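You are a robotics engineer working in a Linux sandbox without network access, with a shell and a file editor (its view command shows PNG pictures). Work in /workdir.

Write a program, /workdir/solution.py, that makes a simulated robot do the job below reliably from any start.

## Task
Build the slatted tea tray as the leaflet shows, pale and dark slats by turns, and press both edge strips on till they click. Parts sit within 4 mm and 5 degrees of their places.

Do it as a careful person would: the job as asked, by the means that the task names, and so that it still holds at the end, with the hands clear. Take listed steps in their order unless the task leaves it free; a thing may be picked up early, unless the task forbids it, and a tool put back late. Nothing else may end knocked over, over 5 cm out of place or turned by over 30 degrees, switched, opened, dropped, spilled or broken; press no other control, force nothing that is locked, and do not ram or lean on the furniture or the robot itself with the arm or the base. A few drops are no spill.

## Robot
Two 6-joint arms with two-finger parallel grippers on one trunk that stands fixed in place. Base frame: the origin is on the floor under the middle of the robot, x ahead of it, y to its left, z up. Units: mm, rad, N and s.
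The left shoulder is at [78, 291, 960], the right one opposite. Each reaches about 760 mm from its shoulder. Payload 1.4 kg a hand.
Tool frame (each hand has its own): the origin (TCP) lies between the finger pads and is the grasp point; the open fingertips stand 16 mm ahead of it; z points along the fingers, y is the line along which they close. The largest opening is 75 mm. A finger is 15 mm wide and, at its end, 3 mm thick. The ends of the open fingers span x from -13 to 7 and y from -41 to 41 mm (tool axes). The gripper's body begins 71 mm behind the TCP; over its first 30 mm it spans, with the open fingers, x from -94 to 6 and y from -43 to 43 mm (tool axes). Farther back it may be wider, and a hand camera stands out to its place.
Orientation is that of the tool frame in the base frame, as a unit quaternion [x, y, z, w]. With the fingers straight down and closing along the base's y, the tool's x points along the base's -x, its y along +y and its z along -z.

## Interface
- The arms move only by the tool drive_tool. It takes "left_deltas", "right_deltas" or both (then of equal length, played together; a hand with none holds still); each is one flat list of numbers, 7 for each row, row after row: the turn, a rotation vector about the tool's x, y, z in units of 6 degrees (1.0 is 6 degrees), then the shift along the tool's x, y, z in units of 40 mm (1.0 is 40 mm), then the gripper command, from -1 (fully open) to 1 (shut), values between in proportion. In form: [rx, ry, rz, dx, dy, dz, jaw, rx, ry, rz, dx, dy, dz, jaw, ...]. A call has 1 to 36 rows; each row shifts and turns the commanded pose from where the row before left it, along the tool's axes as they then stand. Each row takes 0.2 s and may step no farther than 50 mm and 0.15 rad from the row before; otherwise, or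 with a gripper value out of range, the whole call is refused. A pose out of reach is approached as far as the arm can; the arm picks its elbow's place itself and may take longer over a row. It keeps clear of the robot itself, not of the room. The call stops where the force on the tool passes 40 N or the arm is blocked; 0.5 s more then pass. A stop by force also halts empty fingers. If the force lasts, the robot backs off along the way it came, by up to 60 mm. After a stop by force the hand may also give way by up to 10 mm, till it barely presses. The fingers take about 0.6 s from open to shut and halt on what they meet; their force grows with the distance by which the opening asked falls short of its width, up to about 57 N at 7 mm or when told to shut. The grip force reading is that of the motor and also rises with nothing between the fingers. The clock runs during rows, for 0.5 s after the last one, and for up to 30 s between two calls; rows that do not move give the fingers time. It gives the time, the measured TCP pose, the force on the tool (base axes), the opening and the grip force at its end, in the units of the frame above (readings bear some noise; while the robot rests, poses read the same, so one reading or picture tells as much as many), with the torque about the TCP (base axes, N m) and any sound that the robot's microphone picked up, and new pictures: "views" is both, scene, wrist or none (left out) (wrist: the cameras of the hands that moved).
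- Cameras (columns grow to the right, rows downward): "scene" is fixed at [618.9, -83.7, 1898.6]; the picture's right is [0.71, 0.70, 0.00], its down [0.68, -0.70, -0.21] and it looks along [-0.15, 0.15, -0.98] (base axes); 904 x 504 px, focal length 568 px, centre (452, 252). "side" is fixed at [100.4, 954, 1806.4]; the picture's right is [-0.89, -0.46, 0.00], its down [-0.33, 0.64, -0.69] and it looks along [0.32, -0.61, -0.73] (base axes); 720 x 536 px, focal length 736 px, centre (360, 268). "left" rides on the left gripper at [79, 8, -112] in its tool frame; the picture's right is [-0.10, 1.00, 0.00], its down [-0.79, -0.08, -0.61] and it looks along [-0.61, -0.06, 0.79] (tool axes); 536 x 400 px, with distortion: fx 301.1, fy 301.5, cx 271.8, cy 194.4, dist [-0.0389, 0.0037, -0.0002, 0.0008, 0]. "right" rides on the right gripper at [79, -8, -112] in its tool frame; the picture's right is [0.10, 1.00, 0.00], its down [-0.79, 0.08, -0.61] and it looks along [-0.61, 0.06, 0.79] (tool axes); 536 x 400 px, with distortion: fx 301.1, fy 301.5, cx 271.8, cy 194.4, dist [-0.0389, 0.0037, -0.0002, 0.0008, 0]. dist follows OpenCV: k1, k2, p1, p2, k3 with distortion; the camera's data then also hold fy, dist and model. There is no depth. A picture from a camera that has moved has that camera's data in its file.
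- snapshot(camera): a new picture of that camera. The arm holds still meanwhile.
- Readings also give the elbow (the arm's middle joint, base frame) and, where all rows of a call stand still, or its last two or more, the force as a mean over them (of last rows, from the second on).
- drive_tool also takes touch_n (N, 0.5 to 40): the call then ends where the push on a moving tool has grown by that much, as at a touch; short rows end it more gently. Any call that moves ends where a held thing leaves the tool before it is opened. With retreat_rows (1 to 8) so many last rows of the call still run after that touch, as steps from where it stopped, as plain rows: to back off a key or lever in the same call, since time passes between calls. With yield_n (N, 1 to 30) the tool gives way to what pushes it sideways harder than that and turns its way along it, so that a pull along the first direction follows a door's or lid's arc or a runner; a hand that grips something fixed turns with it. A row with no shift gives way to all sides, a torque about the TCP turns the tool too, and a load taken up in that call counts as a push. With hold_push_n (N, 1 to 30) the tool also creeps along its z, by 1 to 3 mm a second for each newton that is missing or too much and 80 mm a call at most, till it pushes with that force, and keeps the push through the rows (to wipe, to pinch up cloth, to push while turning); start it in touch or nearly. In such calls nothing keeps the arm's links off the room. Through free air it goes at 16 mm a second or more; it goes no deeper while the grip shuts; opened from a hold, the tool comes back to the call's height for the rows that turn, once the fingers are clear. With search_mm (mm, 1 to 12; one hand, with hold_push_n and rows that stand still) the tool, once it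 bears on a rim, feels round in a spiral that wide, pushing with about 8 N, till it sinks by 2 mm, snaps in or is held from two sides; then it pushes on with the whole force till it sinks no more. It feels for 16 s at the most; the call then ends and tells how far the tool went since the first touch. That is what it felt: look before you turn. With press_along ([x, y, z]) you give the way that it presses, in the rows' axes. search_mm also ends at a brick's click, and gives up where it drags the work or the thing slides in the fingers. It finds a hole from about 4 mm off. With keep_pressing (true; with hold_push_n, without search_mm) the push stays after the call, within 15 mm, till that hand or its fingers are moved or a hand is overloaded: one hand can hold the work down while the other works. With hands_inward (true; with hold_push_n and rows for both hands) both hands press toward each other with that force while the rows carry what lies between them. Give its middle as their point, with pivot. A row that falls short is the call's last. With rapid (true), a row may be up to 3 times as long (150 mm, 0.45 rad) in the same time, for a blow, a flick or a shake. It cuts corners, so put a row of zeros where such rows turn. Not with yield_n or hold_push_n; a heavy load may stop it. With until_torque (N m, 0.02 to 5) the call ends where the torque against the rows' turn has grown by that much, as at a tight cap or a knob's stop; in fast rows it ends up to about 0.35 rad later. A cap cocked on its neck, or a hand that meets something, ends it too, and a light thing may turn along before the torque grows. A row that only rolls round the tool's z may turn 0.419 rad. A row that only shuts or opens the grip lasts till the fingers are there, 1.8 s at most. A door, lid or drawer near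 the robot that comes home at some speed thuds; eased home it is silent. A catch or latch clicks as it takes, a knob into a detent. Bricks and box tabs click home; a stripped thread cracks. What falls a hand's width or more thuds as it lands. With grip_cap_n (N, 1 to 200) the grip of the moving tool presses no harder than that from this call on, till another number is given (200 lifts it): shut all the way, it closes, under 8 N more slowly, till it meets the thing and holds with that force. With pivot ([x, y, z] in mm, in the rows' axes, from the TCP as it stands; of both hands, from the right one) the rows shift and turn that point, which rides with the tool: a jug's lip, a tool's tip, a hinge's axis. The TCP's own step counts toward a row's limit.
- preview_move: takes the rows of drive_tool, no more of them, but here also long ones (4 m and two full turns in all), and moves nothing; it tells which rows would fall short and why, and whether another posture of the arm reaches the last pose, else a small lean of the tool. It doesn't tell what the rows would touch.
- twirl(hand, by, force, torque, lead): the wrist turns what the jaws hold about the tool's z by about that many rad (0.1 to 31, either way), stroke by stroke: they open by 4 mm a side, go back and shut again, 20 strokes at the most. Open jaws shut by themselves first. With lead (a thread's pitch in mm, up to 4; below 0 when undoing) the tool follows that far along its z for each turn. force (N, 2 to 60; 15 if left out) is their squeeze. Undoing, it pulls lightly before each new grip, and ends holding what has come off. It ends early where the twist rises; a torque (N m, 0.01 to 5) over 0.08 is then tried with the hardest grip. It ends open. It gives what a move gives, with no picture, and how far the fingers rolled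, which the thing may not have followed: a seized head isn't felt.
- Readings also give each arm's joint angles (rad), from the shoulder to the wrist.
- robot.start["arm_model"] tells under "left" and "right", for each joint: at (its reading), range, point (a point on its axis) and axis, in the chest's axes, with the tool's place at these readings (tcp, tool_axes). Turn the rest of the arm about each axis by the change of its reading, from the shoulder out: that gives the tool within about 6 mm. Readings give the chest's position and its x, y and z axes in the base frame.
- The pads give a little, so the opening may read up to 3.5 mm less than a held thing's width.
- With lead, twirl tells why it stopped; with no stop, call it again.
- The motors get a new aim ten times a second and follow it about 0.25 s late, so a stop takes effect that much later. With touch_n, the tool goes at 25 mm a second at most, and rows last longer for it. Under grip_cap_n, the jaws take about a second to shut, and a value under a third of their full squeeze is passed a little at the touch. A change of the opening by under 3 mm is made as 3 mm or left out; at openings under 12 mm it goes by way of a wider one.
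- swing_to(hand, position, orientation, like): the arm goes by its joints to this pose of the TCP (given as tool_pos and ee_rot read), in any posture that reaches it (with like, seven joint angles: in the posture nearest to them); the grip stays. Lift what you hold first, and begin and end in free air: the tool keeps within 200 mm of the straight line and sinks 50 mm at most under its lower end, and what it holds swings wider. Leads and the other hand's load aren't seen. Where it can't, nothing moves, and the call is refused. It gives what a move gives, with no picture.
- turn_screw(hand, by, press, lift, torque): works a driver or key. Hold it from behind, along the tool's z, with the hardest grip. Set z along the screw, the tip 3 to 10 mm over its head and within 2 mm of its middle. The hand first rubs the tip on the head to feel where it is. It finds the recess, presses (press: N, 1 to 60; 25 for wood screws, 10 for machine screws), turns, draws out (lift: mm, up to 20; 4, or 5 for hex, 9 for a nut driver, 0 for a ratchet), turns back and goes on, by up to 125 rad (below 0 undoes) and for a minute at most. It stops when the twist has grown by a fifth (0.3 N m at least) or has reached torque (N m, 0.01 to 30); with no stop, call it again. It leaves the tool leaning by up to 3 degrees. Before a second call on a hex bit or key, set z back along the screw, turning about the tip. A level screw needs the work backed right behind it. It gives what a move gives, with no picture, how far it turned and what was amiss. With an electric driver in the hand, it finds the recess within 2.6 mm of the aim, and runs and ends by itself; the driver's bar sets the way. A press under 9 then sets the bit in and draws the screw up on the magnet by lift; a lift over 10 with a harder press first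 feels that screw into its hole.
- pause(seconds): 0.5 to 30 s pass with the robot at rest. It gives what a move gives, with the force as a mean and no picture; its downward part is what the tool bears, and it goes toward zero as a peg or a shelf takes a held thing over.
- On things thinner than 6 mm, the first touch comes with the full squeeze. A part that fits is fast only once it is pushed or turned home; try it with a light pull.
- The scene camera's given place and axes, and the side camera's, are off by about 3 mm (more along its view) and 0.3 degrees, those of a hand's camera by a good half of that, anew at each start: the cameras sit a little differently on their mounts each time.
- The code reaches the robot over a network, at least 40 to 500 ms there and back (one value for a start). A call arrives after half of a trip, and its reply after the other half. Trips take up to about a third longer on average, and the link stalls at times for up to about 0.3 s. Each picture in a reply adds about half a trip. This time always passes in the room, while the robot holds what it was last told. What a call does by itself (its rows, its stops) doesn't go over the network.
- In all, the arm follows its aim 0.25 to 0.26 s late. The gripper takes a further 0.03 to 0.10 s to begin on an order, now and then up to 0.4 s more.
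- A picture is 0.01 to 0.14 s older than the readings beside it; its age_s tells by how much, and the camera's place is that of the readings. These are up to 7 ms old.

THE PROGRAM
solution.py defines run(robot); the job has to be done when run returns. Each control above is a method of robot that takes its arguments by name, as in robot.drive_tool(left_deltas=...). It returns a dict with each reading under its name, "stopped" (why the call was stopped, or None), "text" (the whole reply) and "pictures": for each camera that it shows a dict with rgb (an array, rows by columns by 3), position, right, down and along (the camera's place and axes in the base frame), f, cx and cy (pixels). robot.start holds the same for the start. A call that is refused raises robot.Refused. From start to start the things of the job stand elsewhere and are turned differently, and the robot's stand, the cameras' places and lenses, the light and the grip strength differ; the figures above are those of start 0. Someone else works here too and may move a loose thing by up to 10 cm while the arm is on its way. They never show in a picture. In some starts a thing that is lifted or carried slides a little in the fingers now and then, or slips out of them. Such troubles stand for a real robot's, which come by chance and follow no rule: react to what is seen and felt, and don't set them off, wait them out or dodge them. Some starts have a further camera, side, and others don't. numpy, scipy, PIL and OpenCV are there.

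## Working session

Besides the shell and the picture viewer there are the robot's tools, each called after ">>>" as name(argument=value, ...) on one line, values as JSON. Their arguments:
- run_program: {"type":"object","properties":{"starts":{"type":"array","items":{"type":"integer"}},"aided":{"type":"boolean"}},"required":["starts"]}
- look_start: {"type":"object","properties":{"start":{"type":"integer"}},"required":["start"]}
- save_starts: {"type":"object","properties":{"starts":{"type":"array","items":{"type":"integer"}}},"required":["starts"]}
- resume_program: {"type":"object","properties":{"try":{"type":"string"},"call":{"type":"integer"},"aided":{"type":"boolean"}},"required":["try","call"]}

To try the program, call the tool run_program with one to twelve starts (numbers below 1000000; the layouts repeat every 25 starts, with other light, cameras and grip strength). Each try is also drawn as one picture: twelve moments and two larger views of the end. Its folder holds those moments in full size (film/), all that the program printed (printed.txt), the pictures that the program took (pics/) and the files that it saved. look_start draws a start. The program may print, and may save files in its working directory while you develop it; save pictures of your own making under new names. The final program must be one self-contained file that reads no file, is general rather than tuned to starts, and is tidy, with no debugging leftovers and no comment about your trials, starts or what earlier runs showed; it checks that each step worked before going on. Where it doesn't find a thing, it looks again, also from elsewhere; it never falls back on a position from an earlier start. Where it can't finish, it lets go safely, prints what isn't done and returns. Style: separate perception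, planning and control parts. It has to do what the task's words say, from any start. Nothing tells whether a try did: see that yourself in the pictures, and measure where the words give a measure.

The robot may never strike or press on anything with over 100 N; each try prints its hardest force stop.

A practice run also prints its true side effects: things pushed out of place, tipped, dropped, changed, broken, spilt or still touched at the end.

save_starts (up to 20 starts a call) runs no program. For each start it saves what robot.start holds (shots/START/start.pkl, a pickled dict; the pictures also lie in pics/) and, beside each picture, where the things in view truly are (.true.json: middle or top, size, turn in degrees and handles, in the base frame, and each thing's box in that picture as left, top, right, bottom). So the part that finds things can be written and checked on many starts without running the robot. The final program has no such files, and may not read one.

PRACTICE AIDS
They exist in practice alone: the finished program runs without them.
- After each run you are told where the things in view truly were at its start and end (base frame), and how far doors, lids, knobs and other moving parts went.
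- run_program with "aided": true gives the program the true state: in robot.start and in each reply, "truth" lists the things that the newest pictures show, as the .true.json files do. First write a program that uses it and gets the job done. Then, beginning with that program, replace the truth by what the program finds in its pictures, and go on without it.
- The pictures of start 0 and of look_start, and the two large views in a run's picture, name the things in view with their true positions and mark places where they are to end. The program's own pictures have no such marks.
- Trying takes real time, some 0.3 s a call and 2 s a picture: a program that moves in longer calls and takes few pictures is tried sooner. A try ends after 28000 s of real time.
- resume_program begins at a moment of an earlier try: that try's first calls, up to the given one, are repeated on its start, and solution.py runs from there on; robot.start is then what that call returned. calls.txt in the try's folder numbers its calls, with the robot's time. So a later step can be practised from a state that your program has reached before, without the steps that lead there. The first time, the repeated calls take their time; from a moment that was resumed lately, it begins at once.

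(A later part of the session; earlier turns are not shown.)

View /workdir/m0.png

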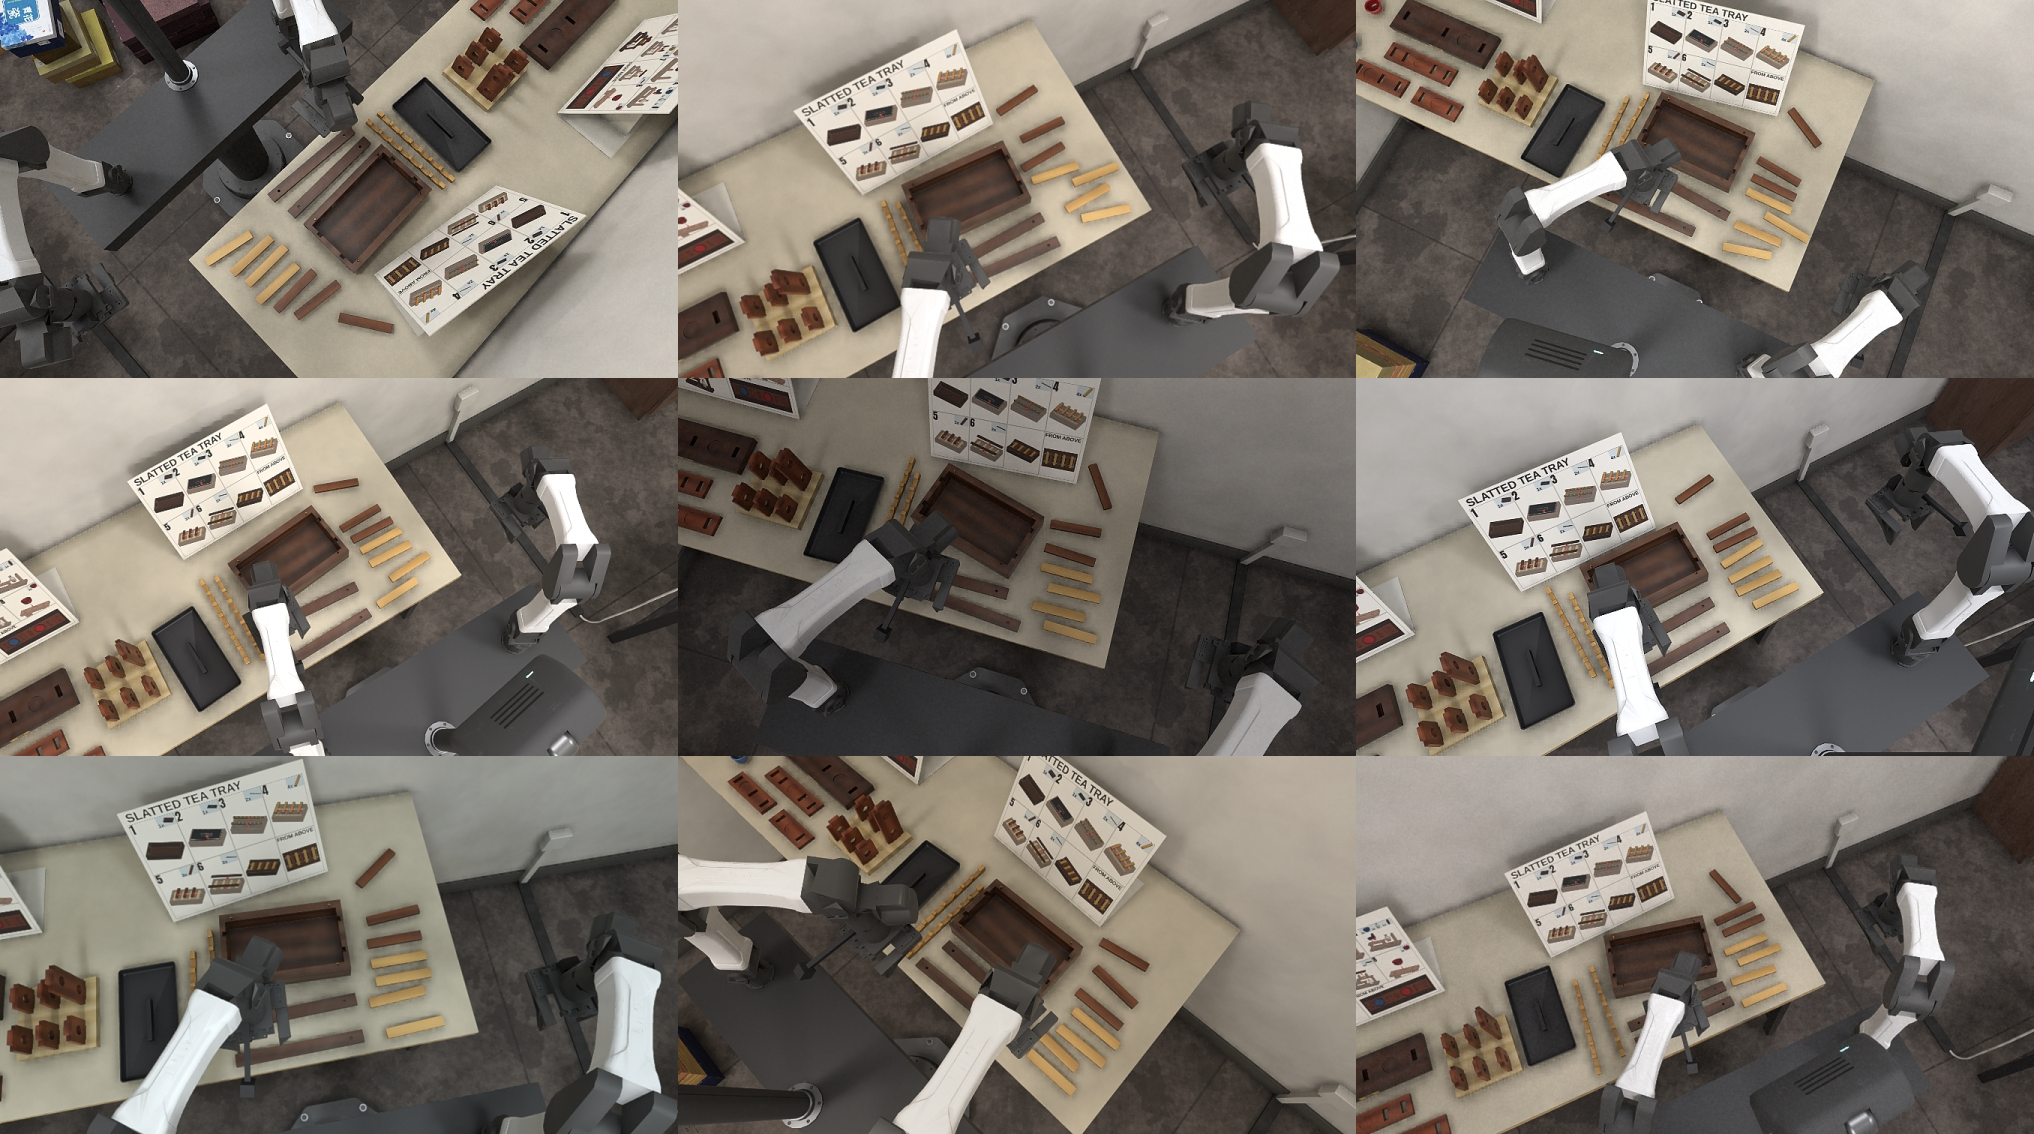

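View /workdir/m1.png

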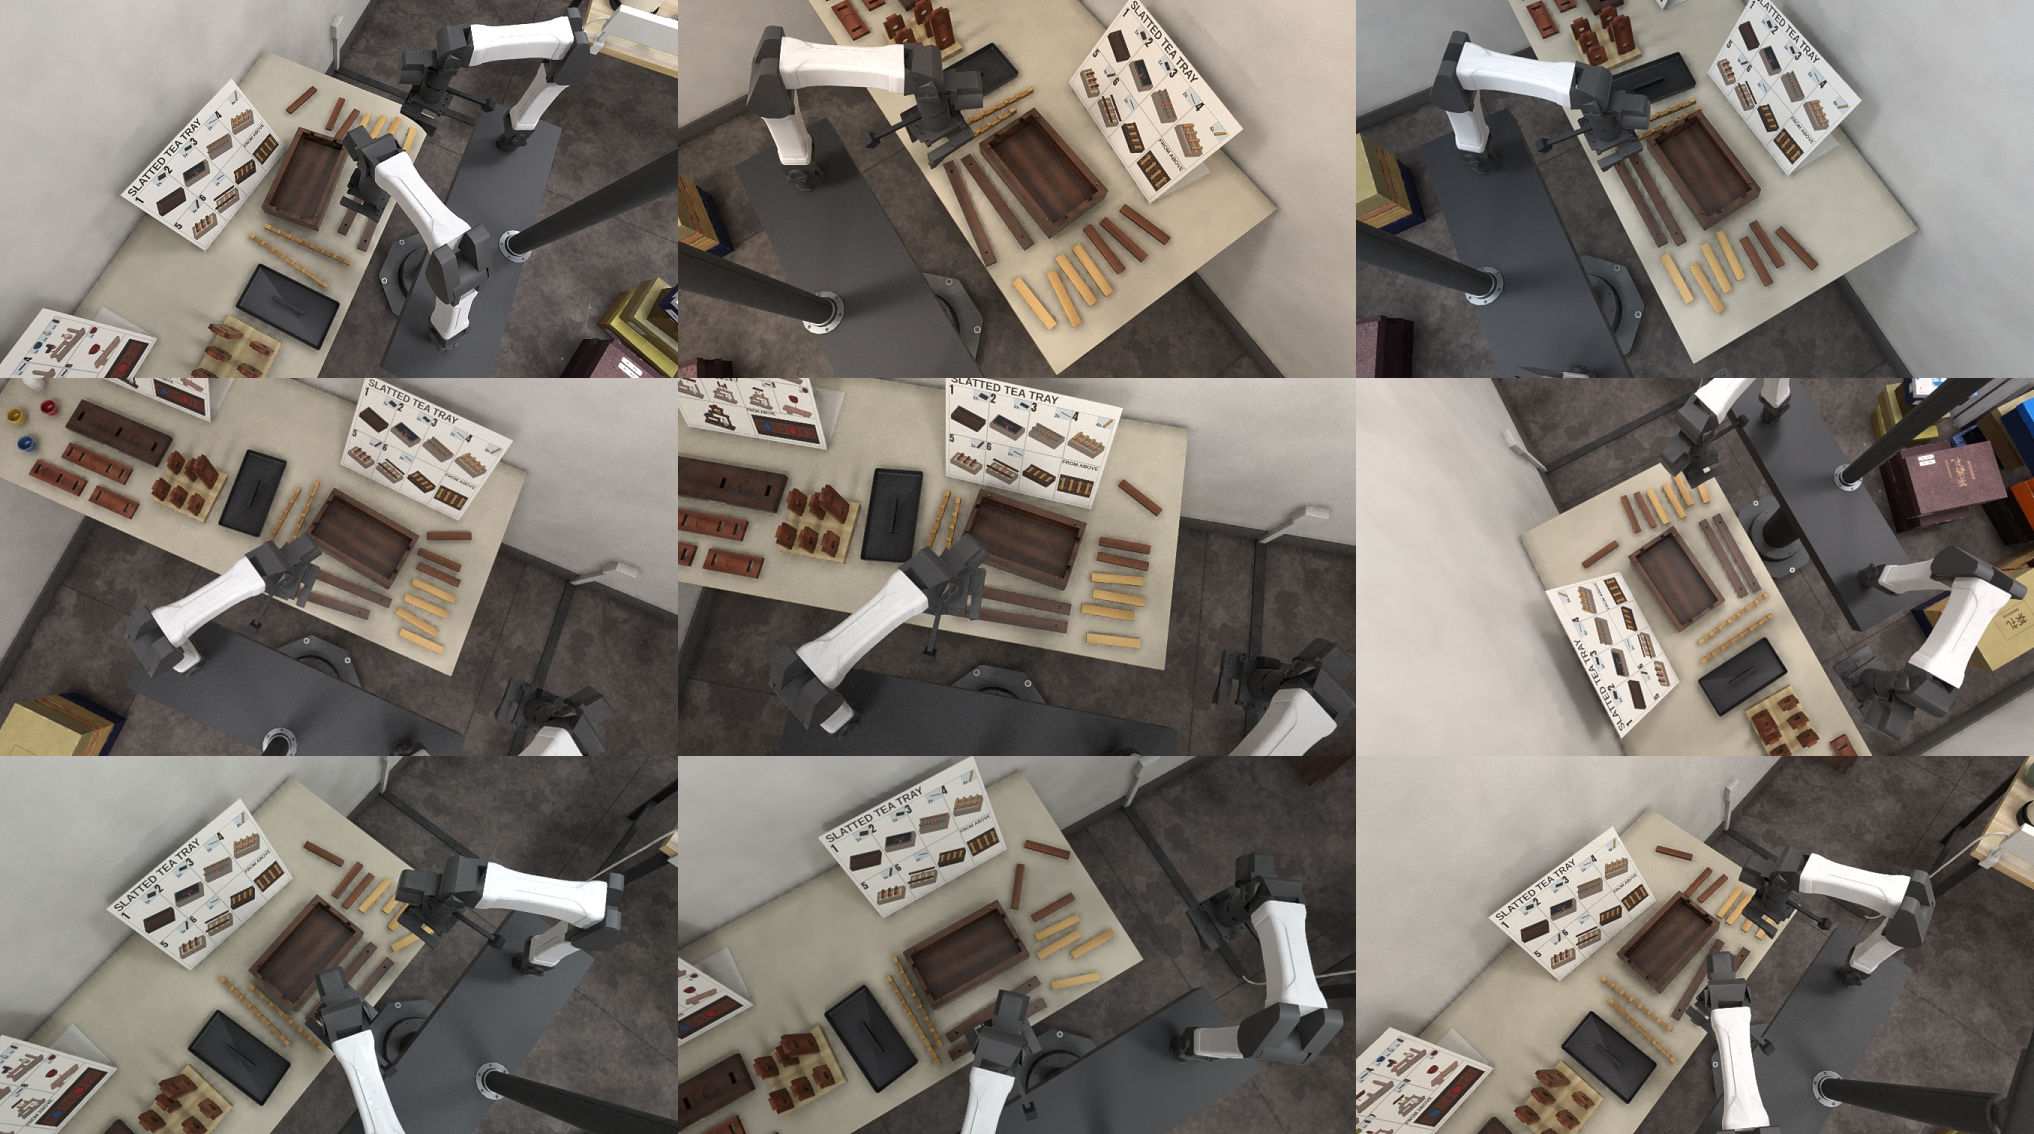

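```bash
cd /workdir; python3 -c "
import json,os,pickle,numpy as np
from collections import defaultdict
for s in range(25):
    d=pickle.load(open(f'shots/{s}/start.pkl','rb'))
    T=json.load(open(f'shots/{s}/pics/000_scene.true.json'))['things']
    f=lambda n:[t['centre'][:2]+[t['yaw']] for t in T if t['name']==n]
    g=lambda n:' '.join('(%d,%d,%d)'%tuple(x) for x in f(n))
    print(s,'F',g('tea tray frame'),'P',g('drip pan'),'B',g('notched bearer'),'E',g('edge strip'),'D',g('dark slat'),'z',T[0]['foot_top_z'][0],[round(x) for x in d['left_tool_pos']],[round(x) for x in d['right_tool_pos']],d['chest position'][2],len(d['pictures']))
"
```

```text
0 F (542,103,-89) P (523,425,-3) B (515,328,0) (509,292,2) E (342,90,-94) (405,98,-90) D (557,-184,-90) (615,-160,-98) (744,-114,33) z 740.0 [292, 162, 976] [275, -443, 1007] 960.1 4
1 F (568,3,-93) P (516,352,2) B (523,226,-4) (499,182,-1) E (353,-8,-95) (417,-2,-89) D (572,-237,-87) (645,-276,-91) (763,-256,98) z 740.0 [315, 109, 976] [243, -484, 974] 959.9 4
2 F (573,84,-91) P (450,453,-3) B (480,325,2) (516,283,-1) E (333,128,91) (430,57,-95) D (551,-177,-92) (601,-172,-97) (759,-190,59) z 740.0 [312, 116, 976] [269, -456, 974] 959.8 4
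3 F (585,88,-83) P (473,448,5) B (528,334,1) (515,292,1) E (334,115,-89) (434,106,-94) D (550,-176,-92) (600,-166,-89) (732,-159,70) z 740.0 [336, 209, 976] [272, -451, 975] 959.9 4
4 F (573,137,75) P (490,491,2) B (565,376,0) (524,341,2) E (344,104,-94) (405,157,-89) D (556,-122,-92) (633,-118,-85) (774,-153,32) z 740.0 [296, 156, 977] [284, -431, 994] 959.9 4
5 F (578,133,-91) P (495,497,-4) B (541,377,3) (493,337,-1) E (343,157,-90) (423,156,-90) D (555,-150,-92) (604,-156,-89) (768,-133,100) z 740.0 [316, 238, 976] [284, -432, 973] 960.1 4
6 F (581,38,-92) P (461,378,0) B (472,275,-4) (520,220,0) E (333,40,-89) (420,40,-88) D (557,-234,-90) (623,-245,-86) (765,-230,128) z 740.0 [319, 96, 976] [257, -469, 975] 960.3 4
7 F (550,-53,-89) P (481,280,4) B (518,169,1) (468,130,0) E (349,-51,-87) (421,-67,-90) D (559,-329,-89) (633,-323,-95) (719,-287,99) z 740.0 [265, 68, 1003] [325, -222, 976] 959.9 4
8 F (564,32,-102) P (549,410,-2) B (465,301,-6) (484,233,-2) E (360,44,-90) (411,45,-90) D (563,-244,-89) (611,-239,-88) (712,-255,13) z 740.0 [258, 93, 1009] [258, -471, 1006] 960.1 4
9 F (582,35,-84) P (452,405,1) B (516,293,-6) (488,226,2) E (339,19,-86) (407,-1,-90) D (560,-214,-96) (617,-236,-85) (752,-236,74) z 740.0 [319, 95, 976] [284, -175, 1008] 960.0 4
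10 F (547,37,-87) P (543,394,1) B (538,276,-3) (461,238,1) E (337,59,-100) (411,45,-90) D (560,-213,-90) (615,-220,-80) (684,-220,105) z 740.0 [303, 138, 976] [256, -472, 975] 959.9 4
11 F (559,53,94) P (560,390,176) B (516,278,-4) (515,235,0) E (364,66,90) (411,45,-90) D (559,-240,-92) (608,-215,-89) (672,-262,102) z 740.0 [314, 115, 977] [256, -470, 975] 960.1 4
12 F (566,27,-97) P (570,399,6) B (502,282,-4) (548,222,2) E (346,62,-84) (417,16,-89) D (563,-234,-91) (607,-221,-90) (691,-222,-67) z 740.0 [304, 135, 976] [254, -474, 975] 960.0 4
13 F (564,-10,-99) P (575,352,6) B (531,233,-6) (515,185,0) E (353,-17,-89) (408,-19,-91) D (560,-288,-92) (606,-287,-90) (752,-313,-121) z 740.0 [317, 102, 976] [239, -488, 1003] 960.1 4
14 F (582,18,96) P (542,400,4) B (500,285,5) (476,222,7) E (359,34,-90) (408,28,-90) D (566,-251,-91) (617,-261,-95) (774,-185,-173) z 740.0 [269, 450, 1014] [336, -207, 977] 960.1 4
15 F (543,47,-90) P (495,392,5) B (552,271,-2) (470,227,0) E (345,49,-91) (411,45,-90) D (557,-207,-89) (606,-213,-86) (721,-233,-170) z 740.0 [303, 138, 975] [292, -164, 1016] 959.9 4
16 F (554,51,-90) P (489,390,7) B (475,268,2) (515,235,0) E (335,78,-91) (388,61,-87) D (557,-234,-90) (665,-177,142) (720,-312,44) z 740.0 [265, 71, 1004] [252, -475, 975] 959.9 4
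17 F (569,-87,-93) P (487,303,1) B (461,187,-3) (529,136,2) E (348,-77,-88) (420,-50,-83) D (580,-343,-97) (637,-331,88) (782,-374,21) z 740.0 [269, 42, 976] [303, -253, 977] 960.3 4
18 F (543,148,-91) P (454,504,0) B (520,399,1) (555,341,-8) E (343,117,-95) (411,145,-90) D (550,-165,-89) (609,-134,-94) (686,-50,-75) z 740.0 [323, 228, 975] [288, -422, 975] 959.9 4
19 F (586,83,-98) P (498,433,5) B (491,325,0) (507,286,-3) E (349,86,-97) (431,104,89) D (556,-230,-84) (639,-218,-82) (752,-222,-164) z 740.0 [294, 160, 975] [270, -457, 975] 960.1 4
20 F (643,108,-93) P (544,447,3) B (506,338,0) (513,294,-4) E (389,73,-88) (463,95,-89) D (579,-210,-106) (688,-171,-96) (770,-226,93) z 740.0 [312, 120, 976] [303, -138, 1014] 959.8 4
21 F (551,47,-85) P (493,392,-5) B (509,268,-2) (515,235,0) E (340,57,-90) (403,62,-90) D (566,-228,-76) (650,-249,97) (764,-219,98) z 740.0 [250, 109, 1022] [258, -466, 974] 959.8 4
22 F (572,61,-90) P (462,394,5) B (521,287,-1) (529,242,2) E (337,33,-94) (421,17,-101) D (554,-219,-88) (645,-155,140) (795,-273,83) z 740.0 [254, 104, 1024] [293, -162, 1021] 960.0 4
23 F (568,89,-98) P (576,436,2) B (565,330,-179) (548,289,0) E (349,167,-92) (408,111,-89) D (558,-205,-86) (607,-177,-91) (725,-179,-28) z 740.0 [299, 145, 977] [271, -449, 1018] 960.0 4
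24 F (550,100,-90) P (507,445,2) B (579,347,0) (574,302,179) E (349,76,-84) (413,87,-90) D (550,-148,91) (673,-182,-174) (693,37,97) z 740.0 [328, 222, 976] [282, -433, 1001] 959.7 4
```

```bash
cd /workdir; python3 -c "
import cv2,numpy as np
im=cv2.imread('shots/6/pics/000_scene.png')
c=im[0:230,140:460]
cv2.imwrite('a.png',cv2.resize(c,None,fx=5,fy=5,interpolation=cv2.INTER_CUBIC))
im=cv2.imread('shots/0/pics/000_side.png')
c=im[90:500,70:520]
cv2.imwrite('b.png',cv2.resize(c,None,fx=3.5,fy=3.5,interpolation=cv2.INTER_CUBIC))
"
```

```text
(no output)
```

View /workdir/a.png

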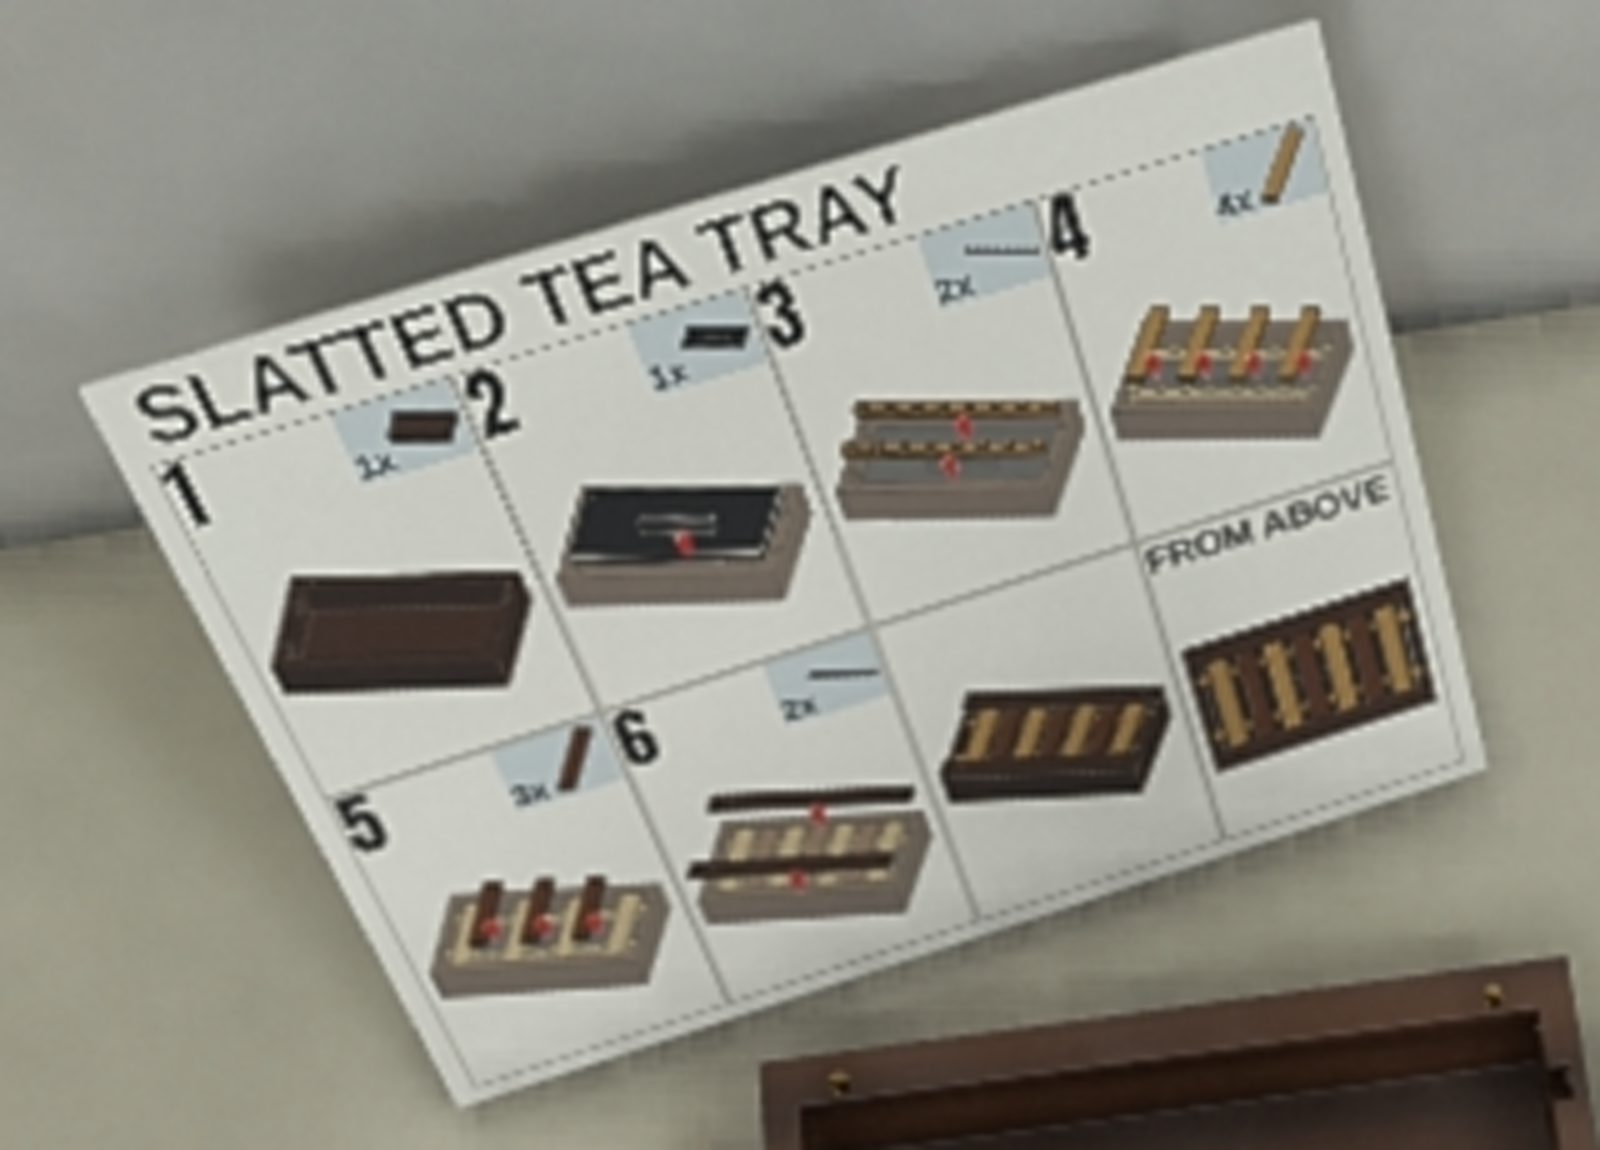

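View /workdir/b.png

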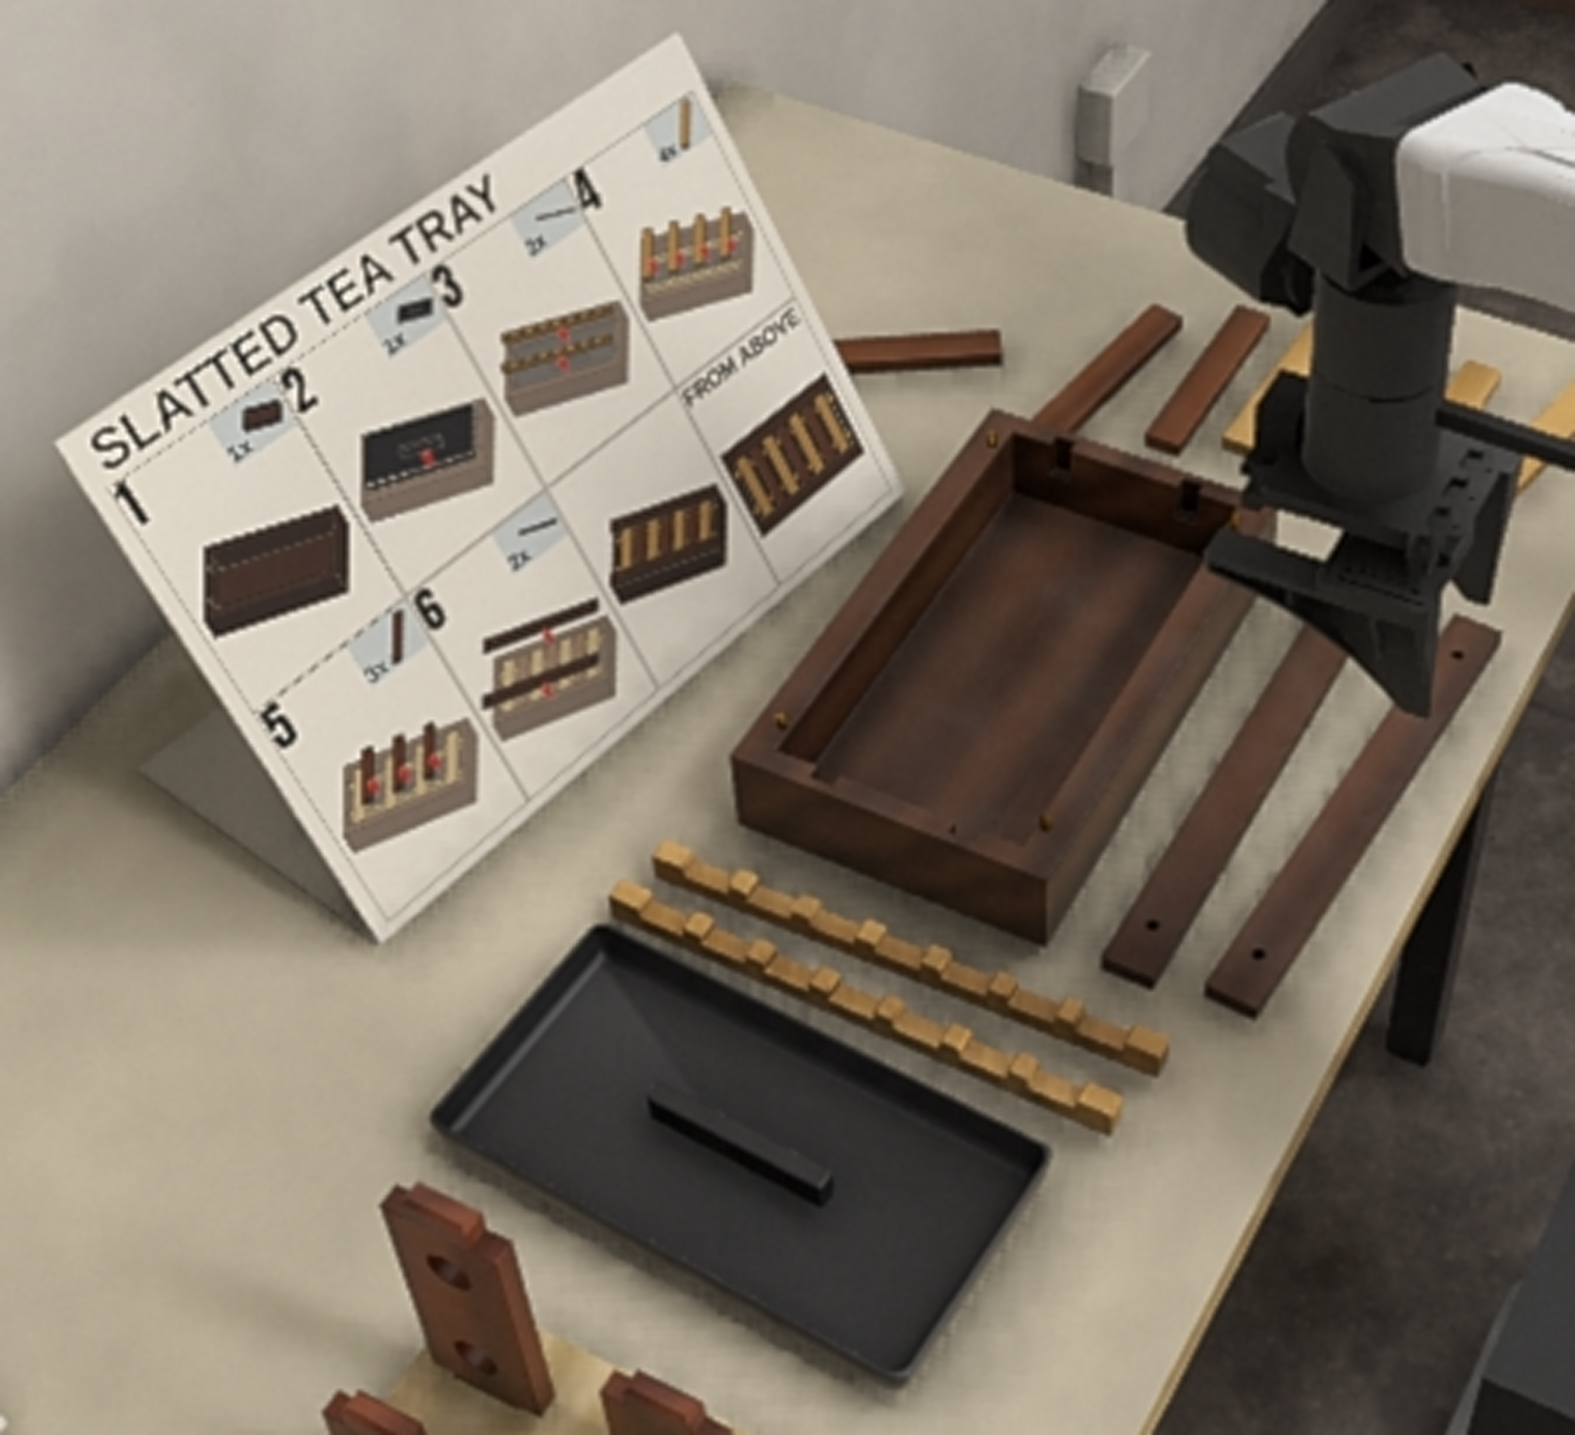

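```bash
mkdir -p /workdir/dev; cd /workdir; cat > dev/base.py <<'EOF'
import numpy as np, pickle, time, cv2
from scipy.spatial.transform import Rotation as Rot
np.set_printoptions(precision=2, suppress=True, linewidth=200)
def T_of(R,p):
    T=np.eye(4); T[:3,:3]=R; T[:3,3]=p; return T
def down(yaw,pitch=0.0):
    return Rot.from_euler('z',yaw,degrees=True).as_matrix()@np.diag([-1.,1,-1])@Rot.from_euler('y',pitch,degrees=True).as_matrix()
def read(r,h): return T_of(Rot.from_quat(r[h+'_ee_rot']).as_matrix(), r[h+'_tool_pos'])
def rows(A,B,jaw,step=30,ang=0.12,extra=0):
    rv=Rot.from_matrix(A[:3,:3].T@B[:3,:3]).as_rotvec(); d=B[:3,3]-A[:3,3]
    n=int(max(1,np.ceil(np.linalg.norm(d)/step),np.ceil(np.linalg.norm(rv)/ang)))
    out=[];R=A[:3,:3].copy()
    for i in range(n):
        out+=list(rv/n/np.radians(6))+list(R.T@d/n/40)+[jaw]
        R=R@Rot.from_rotvec(rv/n).as_matrix()
    out+=[0,0,0,0,0,0,jaw]*extra
    return [float(x) for x in out]
def err(A,B):
    return B[:3,3]-A[:3,3], np.degrees(Rot.from_matrix(B[:3,:3]@A[:3,:3].T).as_rotvec())
EOF
cat dev/base.py > solution.py; cat >> solution.py <<'EOF'
def run(robot):
    log=[]
    r=robot.start
    cmd={h:read(r,h) for h in ('left','right')}
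    def go(h,T,jaw=-1,views='none',**k):
        r=robot.drive_tool(**{h+'_deltas':rows(cmd[h],T,jaw,extra=1)},views=views,**k)
        cmd[h]=T
        print(h,'t',r['t'],'cmd',T[:3,3],'err',*err(T,read(r,h)),'F',r[h+'_wrist_force'],r['stopped'])
        log.append((h,T,r))
        return r
    P=lambda x,y,z,yaw,pitch=0:T_of(down(yaw,pitch),[x,y,z])
    r=go('left',P(440,100,900,0),views='both')
    print(r['text']); print(r.keys()); print(r['truth'] if 'truth' in r else None)
    for k in range(2): go('left',P(440,100,900,0))
    for k in range(1,9): go('left',P(440+k,100,900,0))
    for k in range(1,9): go('left',P(448-k,100,900,0))
    for k in range(1,9): go('left',P(440,100+k,900,0))
    for k in range(1,9): go('left',P(440,108-k,900,0))
    for k in range(1,9): go('left',P(440,100,900+k,0))
    for k in range(1,9): go('left',P(440,100,908-k,0))
    go('left',P(540,103,900,0,-20),views='wrist')
    go('left',P(540,103,900,0,20),views='wrist')
    go('left',P(540,103,900,-90),views='both')
    go('left',P(540,40,850,-90),views='wrist')
    go('left',P(590,20,830,-90),views='wrist')
    go('left',P(540,103,900,-90))
    go('left',P(540,103,900,0))
    go('left',P(500,310,900,0),views='wrist')
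    go('left',P(430,310,800,0),views='wrist')
    go('left',P(430,310,800,-60),views='wrist')
    go('left',P(500,425,830,-60),views='wrist')
    go('left',P(500,425,830,0),views='wrist')
    go('left',P(500,425,900,0),views='both')
    pickle.dump(log,open('log.pkl','wb'))
EOF
```

```text
(no output)
```

>>> run_program(starts=[0], aided=true)

```text
start 0: the program ran to its end; ended at 106 s after 64 calls; force stops 0; side effects: none; picture: runs/003_start0/film.png
truly, at the start (base frame, mm): tea tray frame middle [542.0, 103.0, 775.0], turned -89.0 degrees; drip pan middle [523.0, 425.0, 751.0], turned -3.0 degrees; notched bearer middle [515.0, 328.0, 750.0], turned 0.0 degrees; notched bearer middle [509.0, 292.0, 750.0], turned 2.0 degrees; pale slat middle [351.0, -231.0, 746.0], turned -102.0 degrees; dark slat middle [557.0, -184.0, 746.0], turned -90.0 degrees; pale slat middle [409.0, -201.0, 746.0], turned -92.0 degrees; dark slat middle [615.0, -160.0, 746.0], turned -98.0 degrees; pale slat middle [456.0, -192.0, 746.0], turned -90.0 degrees; dark slat middle [744.0, -114.0, 746.0], turned 33.0 degrees; pale slat middle [511.0, -203.0, 746.0], turned -92.0 degrees; edge strip middle [342.0, 90.0, 746.0], turned -94.0 degrees; edge strip middle [405.0, 98.0, 746.0], turned -90.0 degrees
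truly, at the end (base frame, mm): tea tray frame middle [542.0, 102.0, 775.0], turned -89.0 degrees; drip pan middle [528.0, 463.0, 751.0], turned -6.0 degrees; notched bearer middle [512.0, 388.0, 750.0], turned -6.0 degrees; notched bearer middle [509.0, 376.0, 750.0], turned -6.0 degrees; pale slat middle [351.0, -231.0, 746.0], turned -102.0 degrees; dark slat middle [557.0, -184.0, 746.0], turned -90.0 degrees; pale slat middle [409.0, -201.0, 746.0], turned -92.0 degrees; dark slat middle [615.0, -160.0, 746.0], turned -98.0 degrees; pale slat middle [456.0, -192.0, 746.0], turned -90.0 degrees; dark slat middle [744.0, -114.0, 746.0], turned 33.0 degrees; pale slat middle [511.0, -203.0, 746.0], turned -92.0 degrees; edge strip middle [342.0, 90.0, 746.0], turned -94.0 degrees; edge strip middle [405.0, 98.0, 746.0], turned -90.0 degrees; tall upright middle [553.0, 580.0, 826.0], turned -90.0 degrees; short upright middle [457.0, 580.0, 790.0], turned -90.0 degrees; short upright middle [457.0, 640.0, 790.0], turned -90.0 degrees
56.0 cmd [440. 100. 905.] err [0.9 1.3 1. ] [ 0.   -0.34 -0.11] F [3.3, -1.5, -0.3] None
left t 57.4 cmd [440. 100. 906.] err [0.5 1.  0.6] [ 0.   -0.23 -0.11] F [-2.8, 1.8, -1.3] None
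left t 58.8 cmd [440. 100. 907.] err [ 0.2  1.2 -0.2] [ 0.   -0.11 -0.11] F [-2.3, 1.6, -0.6] None
left t 60.2 cmd [440. 100. 908.] err [-0.6  1.4 -1. ] [ 0.11  0.   -0.11] F [-2.2, 2.0, -1.2] None
left t 61.7 cmd [440. 100. 907.] err [-0.5  1.2  0. ] [ 0.11  0.   -0.23] F [-2.9, 1.7, -0.3] None
left t 63.2 cmd [440. 100. 906.] err [-0.4  1.   0.9] [ 0.11 -0.11 -0.23] F [-1.0, 0.9, 0.2] None
left t 64.6 cmd [440. 100. 905.] err [0.3 0.8 1.7] [ 0.   -0.23 -0.23] F [-0.5, -0.1, 0.5] None
left t 65.9 cmd [440. 100. 904.] err [0.1 0.9 1.1] [ 0.11 -0.11 -0.23] F [1.1, -1.0, 1.0] None
left t 67.3 cmd [440. 100. 903.] err [-0.4  1.1  0.7] [ 0.11  0.   -0.23] F [1.1, -1.1, 0.6] None
left t 68.7 cmd [440. 100. 902.] err [0.1 0.7 1.4] [ 0.11 -0.11 -0.23] F [1.2, 0.1, -0.1] None
left t 70.0 cmd [440. 100. 901.] err [-0.3  1.   1.6] [ 0.11  0.   -0.23] F [1.8, -0.1, 0.3] None
left t 71.4 cmd [440. 100. 900.] err [-0.1  0.8  0.9] [ 0.11  0.   -0.23] F [2.2, -1.3, 0.9] None
left t 73.4 cmd [540. 103. 900.] err [-2.6 -1.5  1.9] [-0.45  0.08 -0.08] F [-13.6, 5.1, -3.4] None
left t 75.0 cmd [540. 103. 900.] err [ 2.6 -2.3  6.3] [ -0.55 -35.76   0.22] F [-4.0, 1.5, 0.3] None
left t 79.2 cmd [540. 103. 900.] err [-0.2  1.4 -3.3] [  0.33 -33.87   0.08] F [5.5, -2.9, -0.3] None
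left t 81.4 cmd [540.  40. 850.] err [27.1  0.3 10. ] [ -0.25 -34.64  -0.16] F [-4.0, 3.5, 0.0] None
left t 83.2 cmd [590.  20. 830.] err [23.2 -1.7 43.1] [ -0.58 -35.31  -0.  ] F [-6.5, 4.3, 0.7] None
left t 85.3 cmd [540. 103. 900.] err [ -8.    2.8 -10.9] [  1.07 -32.95  -0.16] F [8.3, -6.0, -0.3] None
left t 89.3 cmd [540. 103. 900.] err [-9.1  2.8 -4.6] [  0.12 -33.83  -0.46] F [7.0, -2.5, -0.7] None
left t 92.1 cmd [500. 310. 900.] err [ -0.8   2.3 -25.5] [  0.   -33.83   0.12] F [3.2, -0.9, 0.7] None
left t 94.5 cmd [430. 310. 800.] err [ 73.    3.9 -35.9] [  0.12 -35.38   0.23] F [0.2, -0.1, 5.1] None
left t 97.7 cmd [430. 310. 800.] err [111.2  10.8  -4.8] [ -0.29 -45.2    2.77] F [3.0, 2.7, 5.3] None
left t 100.0 cmd [500. 425. 830.] err [ 38.7   2.8 -11.3] [ -0.1  -34.6    0.21] F [-2.1, -2.4, 0.5] None
left t 103.1 cmd [500. 425. 830.] err [ 38.5   2.3 -11.2] [  0.23 -34.44  -0.7 ] F [-2.4, -1.5, 0.6] None
left t 105.1 cmd [500. 425. 900.] err [  1.8   2.7 -27. ] [  0.23 -34.19  -0.23] F [3.8, 1.4, -0.1] None
```

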